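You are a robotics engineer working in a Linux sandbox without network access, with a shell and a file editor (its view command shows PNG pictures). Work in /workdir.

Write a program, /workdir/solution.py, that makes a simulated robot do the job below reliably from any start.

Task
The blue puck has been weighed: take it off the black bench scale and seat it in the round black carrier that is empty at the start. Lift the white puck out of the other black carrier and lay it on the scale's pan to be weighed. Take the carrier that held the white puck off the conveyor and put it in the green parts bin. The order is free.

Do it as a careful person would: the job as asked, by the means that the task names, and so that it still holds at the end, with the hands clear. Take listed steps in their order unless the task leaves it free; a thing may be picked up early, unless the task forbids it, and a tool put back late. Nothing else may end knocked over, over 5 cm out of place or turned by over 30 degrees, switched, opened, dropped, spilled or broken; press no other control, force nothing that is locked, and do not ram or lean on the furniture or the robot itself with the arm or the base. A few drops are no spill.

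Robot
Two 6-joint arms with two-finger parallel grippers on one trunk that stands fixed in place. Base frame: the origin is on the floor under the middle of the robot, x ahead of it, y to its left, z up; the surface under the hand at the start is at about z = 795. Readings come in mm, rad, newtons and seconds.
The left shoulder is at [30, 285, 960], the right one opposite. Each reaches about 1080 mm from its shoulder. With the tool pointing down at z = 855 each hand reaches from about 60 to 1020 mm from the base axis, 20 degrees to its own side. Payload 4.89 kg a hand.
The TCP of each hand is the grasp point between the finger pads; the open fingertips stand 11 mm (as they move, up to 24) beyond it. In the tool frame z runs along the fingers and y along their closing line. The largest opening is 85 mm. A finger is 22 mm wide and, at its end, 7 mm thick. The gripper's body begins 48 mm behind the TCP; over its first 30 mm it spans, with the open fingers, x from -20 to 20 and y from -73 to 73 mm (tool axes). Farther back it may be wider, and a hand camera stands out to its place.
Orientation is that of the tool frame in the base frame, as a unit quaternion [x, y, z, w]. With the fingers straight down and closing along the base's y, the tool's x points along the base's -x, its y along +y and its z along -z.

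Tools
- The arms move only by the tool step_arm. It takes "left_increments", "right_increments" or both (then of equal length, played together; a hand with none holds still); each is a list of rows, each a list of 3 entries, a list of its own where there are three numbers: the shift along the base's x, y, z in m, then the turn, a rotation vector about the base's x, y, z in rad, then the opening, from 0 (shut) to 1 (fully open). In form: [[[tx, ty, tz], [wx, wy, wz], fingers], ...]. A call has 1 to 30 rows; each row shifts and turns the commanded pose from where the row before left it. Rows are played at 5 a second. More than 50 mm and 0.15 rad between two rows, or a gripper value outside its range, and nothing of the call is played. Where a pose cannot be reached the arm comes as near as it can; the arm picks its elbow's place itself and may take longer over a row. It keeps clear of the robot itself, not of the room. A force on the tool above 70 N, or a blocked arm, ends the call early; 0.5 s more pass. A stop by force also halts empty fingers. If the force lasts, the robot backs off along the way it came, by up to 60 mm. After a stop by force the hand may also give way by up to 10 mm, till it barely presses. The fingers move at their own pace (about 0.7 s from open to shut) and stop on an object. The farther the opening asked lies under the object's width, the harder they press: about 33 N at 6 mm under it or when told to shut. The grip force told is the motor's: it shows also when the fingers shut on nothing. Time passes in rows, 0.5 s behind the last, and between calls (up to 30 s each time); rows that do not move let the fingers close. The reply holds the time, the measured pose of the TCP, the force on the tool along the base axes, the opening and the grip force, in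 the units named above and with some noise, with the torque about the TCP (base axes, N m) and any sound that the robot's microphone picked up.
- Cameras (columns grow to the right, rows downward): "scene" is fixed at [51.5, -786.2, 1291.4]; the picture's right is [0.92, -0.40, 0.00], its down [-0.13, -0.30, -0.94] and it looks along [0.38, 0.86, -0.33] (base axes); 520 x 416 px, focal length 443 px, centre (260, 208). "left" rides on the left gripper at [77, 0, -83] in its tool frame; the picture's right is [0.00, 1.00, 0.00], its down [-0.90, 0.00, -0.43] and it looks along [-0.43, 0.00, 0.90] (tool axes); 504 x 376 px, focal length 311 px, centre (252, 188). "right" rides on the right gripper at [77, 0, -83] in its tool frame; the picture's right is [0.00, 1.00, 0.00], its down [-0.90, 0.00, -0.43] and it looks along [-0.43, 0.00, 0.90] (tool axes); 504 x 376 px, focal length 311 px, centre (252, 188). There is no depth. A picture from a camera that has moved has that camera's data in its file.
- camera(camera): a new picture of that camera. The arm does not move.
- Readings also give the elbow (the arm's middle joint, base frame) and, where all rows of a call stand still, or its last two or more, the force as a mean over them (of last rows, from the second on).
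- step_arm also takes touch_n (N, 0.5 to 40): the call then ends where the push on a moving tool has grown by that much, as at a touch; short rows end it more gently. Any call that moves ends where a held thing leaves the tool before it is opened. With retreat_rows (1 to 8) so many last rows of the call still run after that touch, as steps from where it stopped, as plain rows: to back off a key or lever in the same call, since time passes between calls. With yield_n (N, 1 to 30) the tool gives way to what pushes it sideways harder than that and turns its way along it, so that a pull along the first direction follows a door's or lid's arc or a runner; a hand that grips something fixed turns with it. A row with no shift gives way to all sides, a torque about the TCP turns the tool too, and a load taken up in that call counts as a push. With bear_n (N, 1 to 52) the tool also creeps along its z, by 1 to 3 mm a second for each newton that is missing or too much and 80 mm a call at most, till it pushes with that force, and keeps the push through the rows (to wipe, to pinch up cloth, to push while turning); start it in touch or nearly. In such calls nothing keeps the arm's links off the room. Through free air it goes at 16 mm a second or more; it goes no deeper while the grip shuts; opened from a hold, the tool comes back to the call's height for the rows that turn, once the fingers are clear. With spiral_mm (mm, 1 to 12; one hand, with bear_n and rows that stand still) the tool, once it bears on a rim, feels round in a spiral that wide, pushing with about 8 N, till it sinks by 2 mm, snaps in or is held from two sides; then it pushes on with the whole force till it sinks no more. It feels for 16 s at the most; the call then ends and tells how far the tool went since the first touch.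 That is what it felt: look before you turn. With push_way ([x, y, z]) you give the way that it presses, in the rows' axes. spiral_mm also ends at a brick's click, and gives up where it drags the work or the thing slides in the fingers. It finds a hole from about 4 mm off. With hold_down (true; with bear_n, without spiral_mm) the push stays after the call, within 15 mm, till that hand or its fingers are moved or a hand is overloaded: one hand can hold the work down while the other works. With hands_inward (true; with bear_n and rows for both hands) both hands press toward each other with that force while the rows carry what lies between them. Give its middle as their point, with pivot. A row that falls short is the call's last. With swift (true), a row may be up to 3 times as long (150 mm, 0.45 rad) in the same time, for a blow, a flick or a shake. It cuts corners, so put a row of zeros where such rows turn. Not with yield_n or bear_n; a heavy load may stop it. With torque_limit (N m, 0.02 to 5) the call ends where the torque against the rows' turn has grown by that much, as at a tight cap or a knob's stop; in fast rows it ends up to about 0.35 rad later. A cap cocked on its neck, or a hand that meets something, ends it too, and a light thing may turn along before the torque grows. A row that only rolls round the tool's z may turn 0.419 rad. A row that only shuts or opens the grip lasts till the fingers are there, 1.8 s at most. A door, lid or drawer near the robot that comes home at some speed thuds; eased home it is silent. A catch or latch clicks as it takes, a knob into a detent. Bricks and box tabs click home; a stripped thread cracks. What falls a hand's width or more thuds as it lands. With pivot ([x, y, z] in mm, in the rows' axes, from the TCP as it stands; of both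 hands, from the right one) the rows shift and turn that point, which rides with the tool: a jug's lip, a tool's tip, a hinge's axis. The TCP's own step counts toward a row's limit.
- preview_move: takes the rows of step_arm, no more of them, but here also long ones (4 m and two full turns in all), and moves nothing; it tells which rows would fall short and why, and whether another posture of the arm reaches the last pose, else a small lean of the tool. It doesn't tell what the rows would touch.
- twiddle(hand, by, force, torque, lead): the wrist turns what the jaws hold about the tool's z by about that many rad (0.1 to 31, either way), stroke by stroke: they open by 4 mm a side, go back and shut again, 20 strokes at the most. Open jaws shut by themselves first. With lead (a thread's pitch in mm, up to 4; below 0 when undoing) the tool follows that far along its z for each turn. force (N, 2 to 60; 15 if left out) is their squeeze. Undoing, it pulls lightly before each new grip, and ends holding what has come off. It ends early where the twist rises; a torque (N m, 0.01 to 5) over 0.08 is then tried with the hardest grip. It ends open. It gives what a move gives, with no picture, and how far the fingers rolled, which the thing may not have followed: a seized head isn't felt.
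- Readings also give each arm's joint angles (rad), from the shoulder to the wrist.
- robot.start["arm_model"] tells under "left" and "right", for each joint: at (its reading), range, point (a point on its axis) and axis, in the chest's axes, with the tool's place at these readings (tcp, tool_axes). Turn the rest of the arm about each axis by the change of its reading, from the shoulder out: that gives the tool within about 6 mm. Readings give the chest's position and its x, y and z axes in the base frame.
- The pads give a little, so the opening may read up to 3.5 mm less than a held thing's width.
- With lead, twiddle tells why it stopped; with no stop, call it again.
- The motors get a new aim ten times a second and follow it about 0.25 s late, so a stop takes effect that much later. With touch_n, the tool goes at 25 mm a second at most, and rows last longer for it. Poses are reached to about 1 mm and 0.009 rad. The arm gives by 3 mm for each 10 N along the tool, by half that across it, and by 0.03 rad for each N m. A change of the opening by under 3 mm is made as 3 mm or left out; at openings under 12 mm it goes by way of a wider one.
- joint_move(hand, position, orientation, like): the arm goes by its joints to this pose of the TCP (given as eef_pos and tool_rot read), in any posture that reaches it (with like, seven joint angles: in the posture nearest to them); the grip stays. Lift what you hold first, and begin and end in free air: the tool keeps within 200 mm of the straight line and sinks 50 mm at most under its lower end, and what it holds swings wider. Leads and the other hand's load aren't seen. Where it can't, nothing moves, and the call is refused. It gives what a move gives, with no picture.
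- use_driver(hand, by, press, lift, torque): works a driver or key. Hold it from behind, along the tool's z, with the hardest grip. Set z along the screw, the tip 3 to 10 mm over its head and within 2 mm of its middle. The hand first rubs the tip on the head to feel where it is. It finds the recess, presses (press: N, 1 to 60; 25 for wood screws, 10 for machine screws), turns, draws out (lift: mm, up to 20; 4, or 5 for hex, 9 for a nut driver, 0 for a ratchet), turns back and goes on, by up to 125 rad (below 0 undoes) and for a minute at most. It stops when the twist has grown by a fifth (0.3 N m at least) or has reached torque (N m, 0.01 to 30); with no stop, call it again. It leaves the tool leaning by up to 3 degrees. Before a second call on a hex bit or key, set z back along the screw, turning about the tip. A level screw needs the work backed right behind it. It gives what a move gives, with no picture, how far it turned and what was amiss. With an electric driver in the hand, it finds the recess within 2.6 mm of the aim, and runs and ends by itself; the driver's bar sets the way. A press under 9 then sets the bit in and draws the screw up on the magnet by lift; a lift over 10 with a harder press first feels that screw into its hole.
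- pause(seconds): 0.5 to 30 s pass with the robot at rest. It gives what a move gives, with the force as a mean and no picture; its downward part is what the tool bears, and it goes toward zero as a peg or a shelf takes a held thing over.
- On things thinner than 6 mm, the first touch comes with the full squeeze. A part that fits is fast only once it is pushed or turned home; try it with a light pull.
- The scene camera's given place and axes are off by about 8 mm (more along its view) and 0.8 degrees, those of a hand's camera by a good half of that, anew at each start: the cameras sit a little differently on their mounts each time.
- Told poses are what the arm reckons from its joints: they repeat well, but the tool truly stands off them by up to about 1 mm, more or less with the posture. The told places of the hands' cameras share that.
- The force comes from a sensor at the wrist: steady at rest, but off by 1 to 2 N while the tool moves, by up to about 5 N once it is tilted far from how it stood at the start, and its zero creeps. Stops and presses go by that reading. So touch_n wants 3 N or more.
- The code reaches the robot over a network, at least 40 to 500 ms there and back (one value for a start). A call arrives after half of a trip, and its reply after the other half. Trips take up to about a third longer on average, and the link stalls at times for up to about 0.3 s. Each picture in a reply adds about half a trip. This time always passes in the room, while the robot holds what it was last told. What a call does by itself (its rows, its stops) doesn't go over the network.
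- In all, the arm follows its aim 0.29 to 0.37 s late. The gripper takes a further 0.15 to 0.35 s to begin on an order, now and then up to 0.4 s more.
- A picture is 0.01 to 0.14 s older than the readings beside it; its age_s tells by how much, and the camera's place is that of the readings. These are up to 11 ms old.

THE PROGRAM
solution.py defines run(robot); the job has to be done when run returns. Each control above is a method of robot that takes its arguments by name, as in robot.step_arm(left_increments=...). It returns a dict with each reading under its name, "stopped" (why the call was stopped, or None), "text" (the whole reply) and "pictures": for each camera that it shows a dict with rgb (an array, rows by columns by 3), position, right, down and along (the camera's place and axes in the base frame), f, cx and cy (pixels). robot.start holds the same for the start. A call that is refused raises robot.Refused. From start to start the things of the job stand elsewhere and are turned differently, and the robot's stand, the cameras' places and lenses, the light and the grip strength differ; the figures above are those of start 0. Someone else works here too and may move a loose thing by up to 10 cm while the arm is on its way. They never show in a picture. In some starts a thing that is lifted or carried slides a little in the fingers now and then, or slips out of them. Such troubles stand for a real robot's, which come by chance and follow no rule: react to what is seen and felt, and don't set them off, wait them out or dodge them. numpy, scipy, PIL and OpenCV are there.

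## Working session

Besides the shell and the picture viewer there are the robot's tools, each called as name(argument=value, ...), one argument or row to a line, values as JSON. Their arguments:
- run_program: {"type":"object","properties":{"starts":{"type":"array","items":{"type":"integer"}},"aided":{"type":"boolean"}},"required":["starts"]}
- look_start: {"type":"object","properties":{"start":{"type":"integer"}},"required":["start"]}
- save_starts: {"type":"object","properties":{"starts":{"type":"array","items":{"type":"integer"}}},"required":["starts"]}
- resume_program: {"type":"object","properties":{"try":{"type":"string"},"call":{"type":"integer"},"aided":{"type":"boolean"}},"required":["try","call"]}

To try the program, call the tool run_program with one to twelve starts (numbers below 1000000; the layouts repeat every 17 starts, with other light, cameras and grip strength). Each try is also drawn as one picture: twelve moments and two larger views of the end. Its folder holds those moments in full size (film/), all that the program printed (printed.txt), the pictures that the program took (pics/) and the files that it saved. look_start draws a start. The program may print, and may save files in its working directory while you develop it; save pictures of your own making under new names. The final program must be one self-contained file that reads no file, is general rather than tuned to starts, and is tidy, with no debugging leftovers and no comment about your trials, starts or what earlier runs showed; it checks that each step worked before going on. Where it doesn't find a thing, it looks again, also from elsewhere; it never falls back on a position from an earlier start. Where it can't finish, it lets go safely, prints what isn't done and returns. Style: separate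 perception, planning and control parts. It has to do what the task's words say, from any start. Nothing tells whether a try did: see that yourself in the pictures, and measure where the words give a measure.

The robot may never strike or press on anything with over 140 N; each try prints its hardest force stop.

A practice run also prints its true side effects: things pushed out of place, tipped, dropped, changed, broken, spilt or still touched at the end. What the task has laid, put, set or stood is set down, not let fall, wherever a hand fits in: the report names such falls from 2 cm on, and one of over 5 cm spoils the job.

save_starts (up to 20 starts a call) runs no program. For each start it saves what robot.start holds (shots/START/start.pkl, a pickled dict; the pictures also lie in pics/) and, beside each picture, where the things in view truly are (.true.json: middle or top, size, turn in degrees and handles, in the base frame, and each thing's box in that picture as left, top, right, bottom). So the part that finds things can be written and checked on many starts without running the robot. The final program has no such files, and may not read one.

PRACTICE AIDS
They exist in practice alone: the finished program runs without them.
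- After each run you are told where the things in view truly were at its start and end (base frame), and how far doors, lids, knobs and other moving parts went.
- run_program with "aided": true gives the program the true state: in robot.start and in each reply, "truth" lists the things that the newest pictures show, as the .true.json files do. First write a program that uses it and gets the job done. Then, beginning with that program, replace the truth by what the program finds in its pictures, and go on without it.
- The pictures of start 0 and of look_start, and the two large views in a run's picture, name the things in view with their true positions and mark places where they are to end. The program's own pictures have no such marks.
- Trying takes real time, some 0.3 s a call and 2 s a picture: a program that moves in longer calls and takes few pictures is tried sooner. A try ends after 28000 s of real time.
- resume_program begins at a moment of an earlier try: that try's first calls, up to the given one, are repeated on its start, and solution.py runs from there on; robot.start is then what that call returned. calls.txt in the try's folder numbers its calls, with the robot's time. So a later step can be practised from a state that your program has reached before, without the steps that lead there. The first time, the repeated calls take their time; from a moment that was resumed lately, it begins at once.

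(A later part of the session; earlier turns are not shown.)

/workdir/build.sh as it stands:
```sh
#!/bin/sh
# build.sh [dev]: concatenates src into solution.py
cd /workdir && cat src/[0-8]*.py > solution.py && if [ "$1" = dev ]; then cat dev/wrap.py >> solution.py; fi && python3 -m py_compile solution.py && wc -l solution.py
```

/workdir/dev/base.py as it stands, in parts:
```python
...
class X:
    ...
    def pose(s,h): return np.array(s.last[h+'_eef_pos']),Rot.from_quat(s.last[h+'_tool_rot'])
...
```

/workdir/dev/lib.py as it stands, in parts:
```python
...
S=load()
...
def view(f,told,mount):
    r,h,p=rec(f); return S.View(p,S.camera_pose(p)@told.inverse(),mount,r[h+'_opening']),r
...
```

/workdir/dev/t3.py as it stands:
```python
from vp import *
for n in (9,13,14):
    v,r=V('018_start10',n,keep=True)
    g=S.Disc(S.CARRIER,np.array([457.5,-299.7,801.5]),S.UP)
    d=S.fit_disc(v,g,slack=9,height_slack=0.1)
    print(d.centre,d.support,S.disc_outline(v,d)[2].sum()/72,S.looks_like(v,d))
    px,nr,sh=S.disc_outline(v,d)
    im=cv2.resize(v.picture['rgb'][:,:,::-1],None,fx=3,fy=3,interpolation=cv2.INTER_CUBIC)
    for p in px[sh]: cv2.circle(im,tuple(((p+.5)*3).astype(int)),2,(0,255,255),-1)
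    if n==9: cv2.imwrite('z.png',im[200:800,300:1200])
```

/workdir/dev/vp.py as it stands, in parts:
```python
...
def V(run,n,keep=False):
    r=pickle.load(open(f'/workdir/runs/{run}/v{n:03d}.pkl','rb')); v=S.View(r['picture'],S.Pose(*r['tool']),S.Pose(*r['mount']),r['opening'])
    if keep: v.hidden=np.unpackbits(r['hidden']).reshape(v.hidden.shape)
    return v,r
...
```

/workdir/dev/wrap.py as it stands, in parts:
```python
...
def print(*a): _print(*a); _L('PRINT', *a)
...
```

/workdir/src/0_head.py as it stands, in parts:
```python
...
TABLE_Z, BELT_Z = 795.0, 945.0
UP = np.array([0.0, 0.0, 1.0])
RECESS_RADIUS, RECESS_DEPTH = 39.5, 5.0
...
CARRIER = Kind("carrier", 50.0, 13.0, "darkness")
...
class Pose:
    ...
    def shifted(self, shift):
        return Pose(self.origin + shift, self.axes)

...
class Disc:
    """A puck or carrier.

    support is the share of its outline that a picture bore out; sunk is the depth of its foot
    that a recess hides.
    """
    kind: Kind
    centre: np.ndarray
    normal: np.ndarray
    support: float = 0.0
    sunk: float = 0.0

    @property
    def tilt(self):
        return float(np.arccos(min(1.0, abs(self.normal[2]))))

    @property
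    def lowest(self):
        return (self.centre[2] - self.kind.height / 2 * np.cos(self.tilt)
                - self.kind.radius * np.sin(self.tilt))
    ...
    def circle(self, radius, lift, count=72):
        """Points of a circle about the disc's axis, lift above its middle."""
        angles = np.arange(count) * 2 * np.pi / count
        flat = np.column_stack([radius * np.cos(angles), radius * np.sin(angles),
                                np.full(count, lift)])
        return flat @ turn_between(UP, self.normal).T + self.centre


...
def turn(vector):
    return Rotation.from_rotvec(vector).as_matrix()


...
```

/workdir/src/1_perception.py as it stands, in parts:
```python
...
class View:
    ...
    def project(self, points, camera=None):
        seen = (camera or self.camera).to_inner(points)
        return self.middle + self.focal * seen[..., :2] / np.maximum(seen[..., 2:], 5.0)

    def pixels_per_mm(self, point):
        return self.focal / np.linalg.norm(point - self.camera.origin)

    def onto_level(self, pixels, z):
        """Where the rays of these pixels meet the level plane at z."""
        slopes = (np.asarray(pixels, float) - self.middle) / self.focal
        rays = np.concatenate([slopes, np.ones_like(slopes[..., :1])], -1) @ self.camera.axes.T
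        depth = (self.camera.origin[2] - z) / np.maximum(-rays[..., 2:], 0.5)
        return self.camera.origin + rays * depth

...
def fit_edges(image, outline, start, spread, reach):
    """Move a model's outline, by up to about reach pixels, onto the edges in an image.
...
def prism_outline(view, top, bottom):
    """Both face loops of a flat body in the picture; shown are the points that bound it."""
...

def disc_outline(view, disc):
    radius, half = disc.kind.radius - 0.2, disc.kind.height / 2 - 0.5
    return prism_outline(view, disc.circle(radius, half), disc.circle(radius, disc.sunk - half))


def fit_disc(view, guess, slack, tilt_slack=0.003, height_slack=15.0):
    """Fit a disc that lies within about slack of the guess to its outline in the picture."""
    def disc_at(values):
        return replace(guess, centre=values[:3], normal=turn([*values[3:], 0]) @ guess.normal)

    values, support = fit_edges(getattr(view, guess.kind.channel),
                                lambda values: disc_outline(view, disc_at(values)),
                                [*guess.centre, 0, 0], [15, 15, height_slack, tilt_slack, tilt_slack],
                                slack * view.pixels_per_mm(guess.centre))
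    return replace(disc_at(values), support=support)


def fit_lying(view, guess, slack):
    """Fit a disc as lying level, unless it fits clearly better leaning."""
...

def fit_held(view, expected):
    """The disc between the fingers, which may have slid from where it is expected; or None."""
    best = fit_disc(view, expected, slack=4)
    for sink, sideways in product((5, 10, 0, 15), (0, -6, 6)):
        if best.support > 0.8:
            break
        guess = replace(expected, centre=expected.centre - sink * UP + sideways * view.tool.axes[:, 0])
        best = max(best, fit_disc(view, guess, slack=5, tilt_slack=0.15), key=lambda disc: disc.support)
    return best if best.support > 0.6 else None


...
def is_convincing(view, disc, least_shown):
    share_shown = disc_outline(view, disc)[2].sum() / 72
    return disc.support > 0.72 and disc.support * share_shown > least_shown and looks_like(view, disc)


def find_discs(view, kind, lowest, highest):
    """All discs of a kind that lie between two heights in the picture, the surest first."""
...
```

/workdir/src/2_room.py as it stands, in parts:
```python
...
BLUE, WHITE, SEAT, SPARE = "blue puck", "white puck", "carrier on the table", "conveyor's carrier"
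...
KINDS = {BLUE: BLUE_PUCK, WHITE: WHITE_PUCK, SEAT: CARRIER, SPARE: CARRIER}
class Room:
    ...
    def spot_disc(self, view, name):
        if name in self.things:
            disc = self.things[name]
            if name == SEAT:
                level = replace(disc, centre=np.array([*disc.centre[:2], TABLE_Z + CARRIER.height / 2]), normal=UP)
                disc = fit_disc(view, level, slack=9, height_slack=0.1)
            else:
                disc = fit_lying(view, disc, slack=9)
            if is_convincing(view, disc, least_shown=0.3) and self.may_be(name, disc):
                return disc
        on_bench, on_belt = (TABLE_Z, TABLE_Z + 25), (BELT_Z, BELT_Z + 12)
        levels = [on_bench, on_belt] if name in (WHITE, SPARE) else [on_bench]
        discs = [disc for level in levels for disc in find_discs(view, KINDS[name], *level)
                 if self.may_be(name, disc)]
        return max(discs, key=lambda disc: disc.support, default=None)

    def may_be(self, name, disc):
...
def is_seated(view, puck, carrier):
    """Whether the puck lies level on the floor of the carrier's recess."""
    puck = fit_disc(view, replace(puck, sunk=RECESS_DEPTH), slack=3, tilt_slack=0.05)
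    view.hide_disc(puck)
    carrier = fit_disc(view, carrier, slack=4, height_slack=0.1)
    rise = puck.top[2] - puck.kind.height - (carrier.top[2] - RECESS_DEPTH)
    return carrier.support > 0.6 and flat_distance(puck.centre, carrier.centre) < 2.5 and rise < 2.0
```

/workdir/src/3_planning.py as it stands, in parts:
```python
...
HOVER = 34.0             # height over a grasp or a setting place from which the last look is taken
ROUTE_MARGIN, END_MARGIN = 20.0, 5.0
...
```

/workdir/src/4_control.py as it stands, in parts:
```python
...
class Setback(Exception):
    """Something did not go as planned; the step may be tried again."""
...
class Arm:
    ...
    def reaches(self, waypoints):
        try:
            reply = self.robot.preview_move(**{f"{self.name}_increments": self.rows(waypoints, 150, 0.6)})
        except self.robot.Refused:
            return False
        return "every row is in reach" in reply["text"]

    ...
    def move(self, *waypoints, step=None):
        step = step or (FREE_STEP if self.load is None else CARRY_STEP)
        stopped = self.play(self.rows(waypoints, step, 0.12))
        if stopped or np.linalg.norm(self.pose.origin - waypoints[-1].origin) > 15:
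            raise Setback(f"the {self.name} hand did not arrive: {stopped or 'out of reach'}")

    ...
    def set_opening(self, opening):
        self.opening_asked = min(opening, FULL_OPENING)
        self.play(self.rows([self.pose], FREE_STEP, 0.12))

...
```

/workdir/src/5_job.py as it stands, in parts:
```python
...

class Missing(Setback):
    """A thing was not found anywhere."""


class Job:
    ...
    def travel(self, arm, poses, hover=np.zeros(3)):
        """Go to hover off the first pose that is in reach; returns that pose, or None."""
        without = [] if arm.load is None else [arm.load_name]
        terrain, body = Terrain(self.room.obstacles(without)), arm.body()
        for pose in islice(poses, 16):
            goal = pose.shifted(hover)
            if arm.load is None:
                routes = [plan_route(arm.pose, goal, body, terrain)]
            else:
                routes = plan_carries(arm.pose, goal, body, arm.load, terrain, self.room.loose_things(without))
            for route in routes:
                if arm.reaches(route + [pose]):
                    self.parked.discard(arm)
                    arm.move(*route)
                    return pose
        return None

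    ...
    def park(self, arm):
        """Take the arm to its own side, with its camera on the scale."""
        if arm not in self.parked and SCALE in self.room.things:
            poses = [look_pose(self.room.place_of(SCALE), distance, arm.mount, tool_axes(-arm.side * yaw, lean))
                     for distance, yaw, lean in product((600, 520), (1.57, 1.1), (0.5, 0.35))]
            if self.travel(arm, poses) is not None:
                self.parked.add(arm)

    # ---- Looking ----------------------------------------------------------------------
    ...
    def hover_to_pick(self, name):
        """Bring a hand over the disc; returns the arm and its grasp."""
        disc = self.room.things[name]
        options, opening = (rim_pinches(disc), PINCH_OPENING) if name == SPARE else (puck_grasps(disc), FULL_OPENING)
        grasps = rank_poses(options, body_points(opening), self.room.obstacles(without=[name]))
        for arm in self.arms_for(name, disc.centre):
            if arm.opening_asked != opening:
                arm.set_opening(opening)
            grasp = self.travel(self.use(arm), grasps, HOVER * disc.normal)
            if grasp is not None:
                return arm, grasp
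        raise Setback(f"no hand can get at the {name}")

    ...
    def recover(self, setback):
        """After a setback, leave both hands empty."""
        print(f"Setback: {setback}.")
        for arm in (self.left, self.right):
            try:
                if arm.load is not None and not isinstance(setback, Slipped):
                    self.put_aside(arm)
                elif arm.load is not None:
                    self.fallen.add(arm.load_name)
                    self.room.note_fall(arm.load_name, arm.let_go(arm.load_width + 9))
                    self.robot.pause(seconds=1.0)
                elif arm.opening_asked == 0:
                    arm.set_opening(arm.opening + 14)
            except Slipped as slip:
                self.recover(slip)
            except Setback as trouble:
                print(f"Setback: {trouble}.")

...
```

View /workdir/dev/z.png

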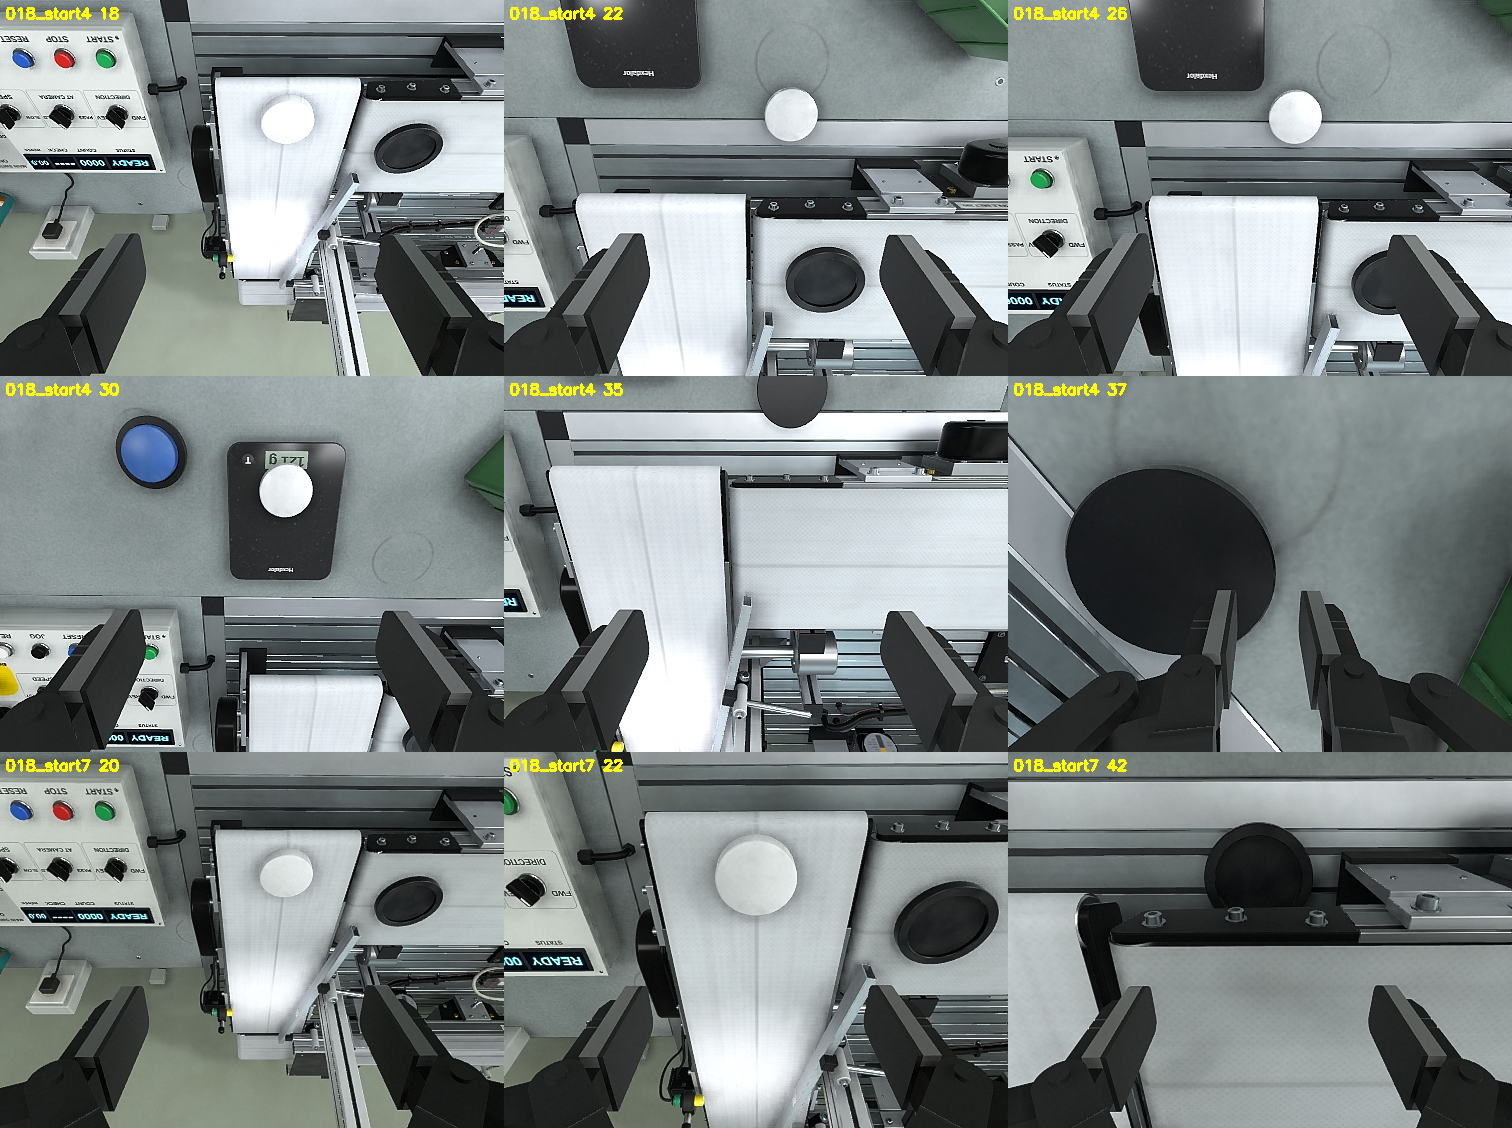

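```bash
cd /workdir; python3 - <<'E'
import re
def sub(f,a,b):
    s=open(f).read(); assert s.count(a)==1,(f,a,s.count(a)); open(f,'w').write(s.replace(a,b))
sub('src/0_head.py','''    support is the share of its outline that a picture bore out; sunk is the depth of its foot
    that a recess hides.
    """
    kind: Kind
    centre: np.ndarray
    normal: np.ndarray
    support: float = 0.0
    sunk: float = 0.0
''','''    support is the share of its outline that a picture bore out.
    """
    kind: Kind
    centre: np.ndarray
    normal: np.ndarray
    support: float = 0.0
''')
sub('src/1_perception.py','''def disc_outline(view, disc):
    radius, half = disc.kind.radius - 0.2, disc.kind.height / 2 - 0.5
    return prism_outline(view, disc.circle(radius, half), disc.circle(radius, disc.sunk - half))


def fit_disc(view, guess, slack, tilt_slack=0.003, height_slack=15.0):
    """Fit a disc that lies within about slack of the guess to its outline in the picture."""
    def disc_at(values):
        return replace(guess, centre=values[:3], normal=turn([*values[3:], 0]) @ guess.normal)

    values, support = fit_edges(getattr(view, guess.kind.channel),
                                lambda values: disc_outline(view, disc_at(values)),
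                                [*guess.centre, 0, 0], [15, 15, height_slack, tilt_slack, tilt_slack],
                                slack * view.pixels_per_mm(guess.centre))
    return replace(disc_at(values), support=support)
''','''def disc_outline(view, disc, sunk=0.0):
    """The disc's outline, without the lowest part of its wall up to the height sunk."""
    radius, half = disc.kind.radius - 0.2, disc.kind.height / 2 - 0.5
    return prism_outline(view, disc.circle(radius, half), disc.circle(radius, min(sunk - half, half)))


def fit_disc(view, guess, slack, tilt_slack=0.003, height_slack=15.0, sunk=0.0):
    """Fit a disc that lies within about slack of the guess to its outline in the picture.

    A glossy or shaded wall may blend with the ground; then the outline of the top fits better.
    """
    def disc_at(values):
        return replace(guess, centre=values[:3], normal=turn([*values[3:], 0]) @ guess.normal)

    def fit(sunk):
        values, support = fit_edges(getattr(view, guess.kind.channel),
                                    lambda values: disc_outline(view, disc_at(values), sunk),
                                    [*guess.centre, 0, 0], [15, 15, height_slack, tilt_slack, tilt_slack],
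                                    slack * view.pixels_per_mm(guess.centre))
        return replace(disc_at(values), support=support)

    whole = fit(sunk)
    if whole.support > 0.93:
        return whole
    top = fit(guess.kind.height)
    return top if top.support > whole.support + 0.06 else whole
''')
sub('src/2_room.py','''        if name in self.things:
            disc = self.things[name]
            if name == SEAT:
                level = replace(disc, centre=np.array([*disc.centre[:2], TABLE_Z + CARRIER.height / 2]), normal=UP)
                disc = fit_disc(view, level, slack=9, height_slack=0.1)
            else:
                disc = fit_lying(view, disc, slack=9)
            if is_convincing(view, disc, least_shown=0.3) and self.may_be(name, disc):
                return disc
        on_bench, on_belt = (TABLE_Z, TABLE_Z + 25), (BELT_Z, BELT_Z + 12)
        levels = [on_bench, on_belt] if name in (WHITE, SPARE) else [on_bench]
        discs = [disc for level in levels for disc in find_discs(view, KINDS[name], *level)
                 if self.may_be(name, disc)]
        return max(discs, key=lambda disc: disc.support, default=None)
''','''        refit = fit_on_table if name == SEAT else fit_lying
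        if name in self.things:
            disc = refit(view, self.things[name], slack=9)
            if is_convincing(view, disc, least_shown=0.3) and self.may_be(name, disc):
                return disc
        on_bench, on_belt = (TABLE_Z, TABLE_Z + 25), (BELT_Z, BELT_Z + 12)
        levels = [on_bench, on_belt] if name in (WHITE, SPARE) else [on_bench]
        discs = [disc for level in levels for disc in find_discs(view, KINDS[name], *level)
                 if self.may_be(name, disc)]
        return refit(view, max(discs, key=lambda disc: disc.support), slack=4) if discs else None
''')
sub('src/1_perception.py','''def fit_held(view''','''def fit_on_table(view, guess, slack):
    """Fit a disc that is known to lie flat on the table."""
    centre = view.onto_level(view.project(guess.centre), TABLE_Z + guess.kind.height / 2)
    return fit_disc(view, replace(guess, centre=centre, normal=UP), slack, height_slack=0.1)


def fit_held(view''')
sub('src/2_room.py','''fit_disc(view, replace(puck, sunk=RECESS_DEPTH), slack=3, tilt_slack=0.05)''','''fit_disc(view, puck, slack=3, tilt_slack=0.05, sunk=RECESS_DEPTH)''')
sub('src/2_room.py','''fit_disc(view, carrier, slack=4, height_slack=0.1)''','''fit_on_table(view, carrier, slack=4)''')
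# reach margin, impasses, lifting off
sub('src/5_job.py','''class Missing(Setback):
    """A thing was not found anywhere."""''','''class Impasse(Setback):
    """A setback after which the same step would fail in the same way."""''')
s=open('src/5_job.py').read().replace('Missing','Impasse'); open('src/5_job.py','w').write(s)
sub('src/5_job.py','''        """Go to hover off the first pose that is in reach; returns that pose, or None."""''','''        """Go to hover off the first pose that is in reach with room to rise; returns it, or None."""''')
sub('src/5_job.py','''arm.reaches(route + [pose])''','''arm.reaches([*route, pose, pose.shifted((HOVER + 10) * UP)])''')
sub('src/5_job.py','''            if self.travel(arm, poses) is not None:
                self.parked.add(arm)
''','''            if self.travel(arm, poses) is None:
                raise Impasse(f"the {arm.name} hand cannot make way")
            self.parked.add(arm)
''')
sub('src/5_job.py','''raise Setback(f"no hand can get at the {name}")''','''raise Impasse(f"no hand can get at the {name}")''')
sub('src/5_job.py','''                elif arm.opening_asked == 0:
                    arm.set_opening(arm.opening + 14)
''','''                elif arm not in self.parked:
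                    if arm.opening_asked == 0:
                        arm.set_opening(arm.opening + 14)
                    arm.move(arm.pose.shifted(ROUTE_MARGIN * UP))
''')
E
cd dev; python3 t3.py; python3 reg.py '018_start4' '018_start7' | cut -c1-170 | grep -v 'puck carrier \[760'; cat > t4.py <<'E'
from vp import *
for run,n,c in (('018_start4',18,[786,16,954.5]),('018_start4',22,[667,175,804.5]),('018_start4',26,[668,95,804.5]),('018_start4',30,[475,-35,822.5]),('018_start7',20,[787,13,954.5]),('018_start7',21,[787,13,954.5]),('018_start7',28,[669,174,804.5]),('018_start7',32,[669,93,804.5])):
    v,r=V(run,n); d=S.fit_lying(v,S.Disc(S.WHITE_PUCK,np.array(c,float),S.UP),9); print((d.centre-c).round(1),round(np.degrees(d.tilt)),round(d.support,2))
E
python3 t4.py
```

```text
[ 457.52666987 -299.15737219  801.50846859] 1.0 0.5138888888888888 True
[ 457.43661463 -299.03952923  801.51054543] 1.0 0.5277777777777778 True
[ 457.75543877 -299.36958664  801.51185384] 1.0 0.5277777777777778 True
0 018_start4:9 ['FALSE carrier [ 428. -229.  801.] 1.00 tilt 0.00']
1 018_start4:14 ['FALSE carrier [905. 202. 843.] 0.93 tilt 0.00']
2 018_start7:9 ['FALSE carrier [ 483. -203.  801.] 1.00 tilt 0.00']
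108 139
0 190 30 [-3.200e-01  3.000e-02 -9.000e-01 -5.996e+01  9.500e-01] [7.500e-01 3.100e-01 6.000e-01 8.486e+01 4.000e-02] [  1.5   0.6   2.4 180.    1. ]
190 320 46 [ -0.69   0.23  -1.12 -39.11   0.99] [1.090e+00 5.900e-01 9.200e-01 7.425e+01 2.000e-02] [  2.1   1.4   3.6 180.    1. ]
320 520 56 [-0.37  0.26 -2.09 -3.2   0.98] [ 1.78  0.97  1.42 23.84  0.03] [  4.3   2.2   4.2 180.    1. ]
520 900 7 [ -1.41  -0.47  -4.72 -23.43   0.96] [5.350e+00 3.000e+00 3.860e+00 6.415e+01 4.000e-02] [ 12.8   4.7  12.2 180.    1. ]
[-2.3  0.9 -3.9] 0 0.94
[-2.8  1.2 -3.7] 0 0.97
[-3.1  1.  -4.2] 0 0.99
[-3.   0.9 -1.4] 0 1.0
[ 1.6 -0.1 -2.5] 0 0.99
[ 2.   0.2 -4.2] 0 0.96
[ 0.1 -0.4 -3.9] 0 0.97
[ 0.6 -0.4 -2.9] 0 0.97
```

```bash
cd /workdir; ./build.sh dev
```

```text
1417 solution.py
```

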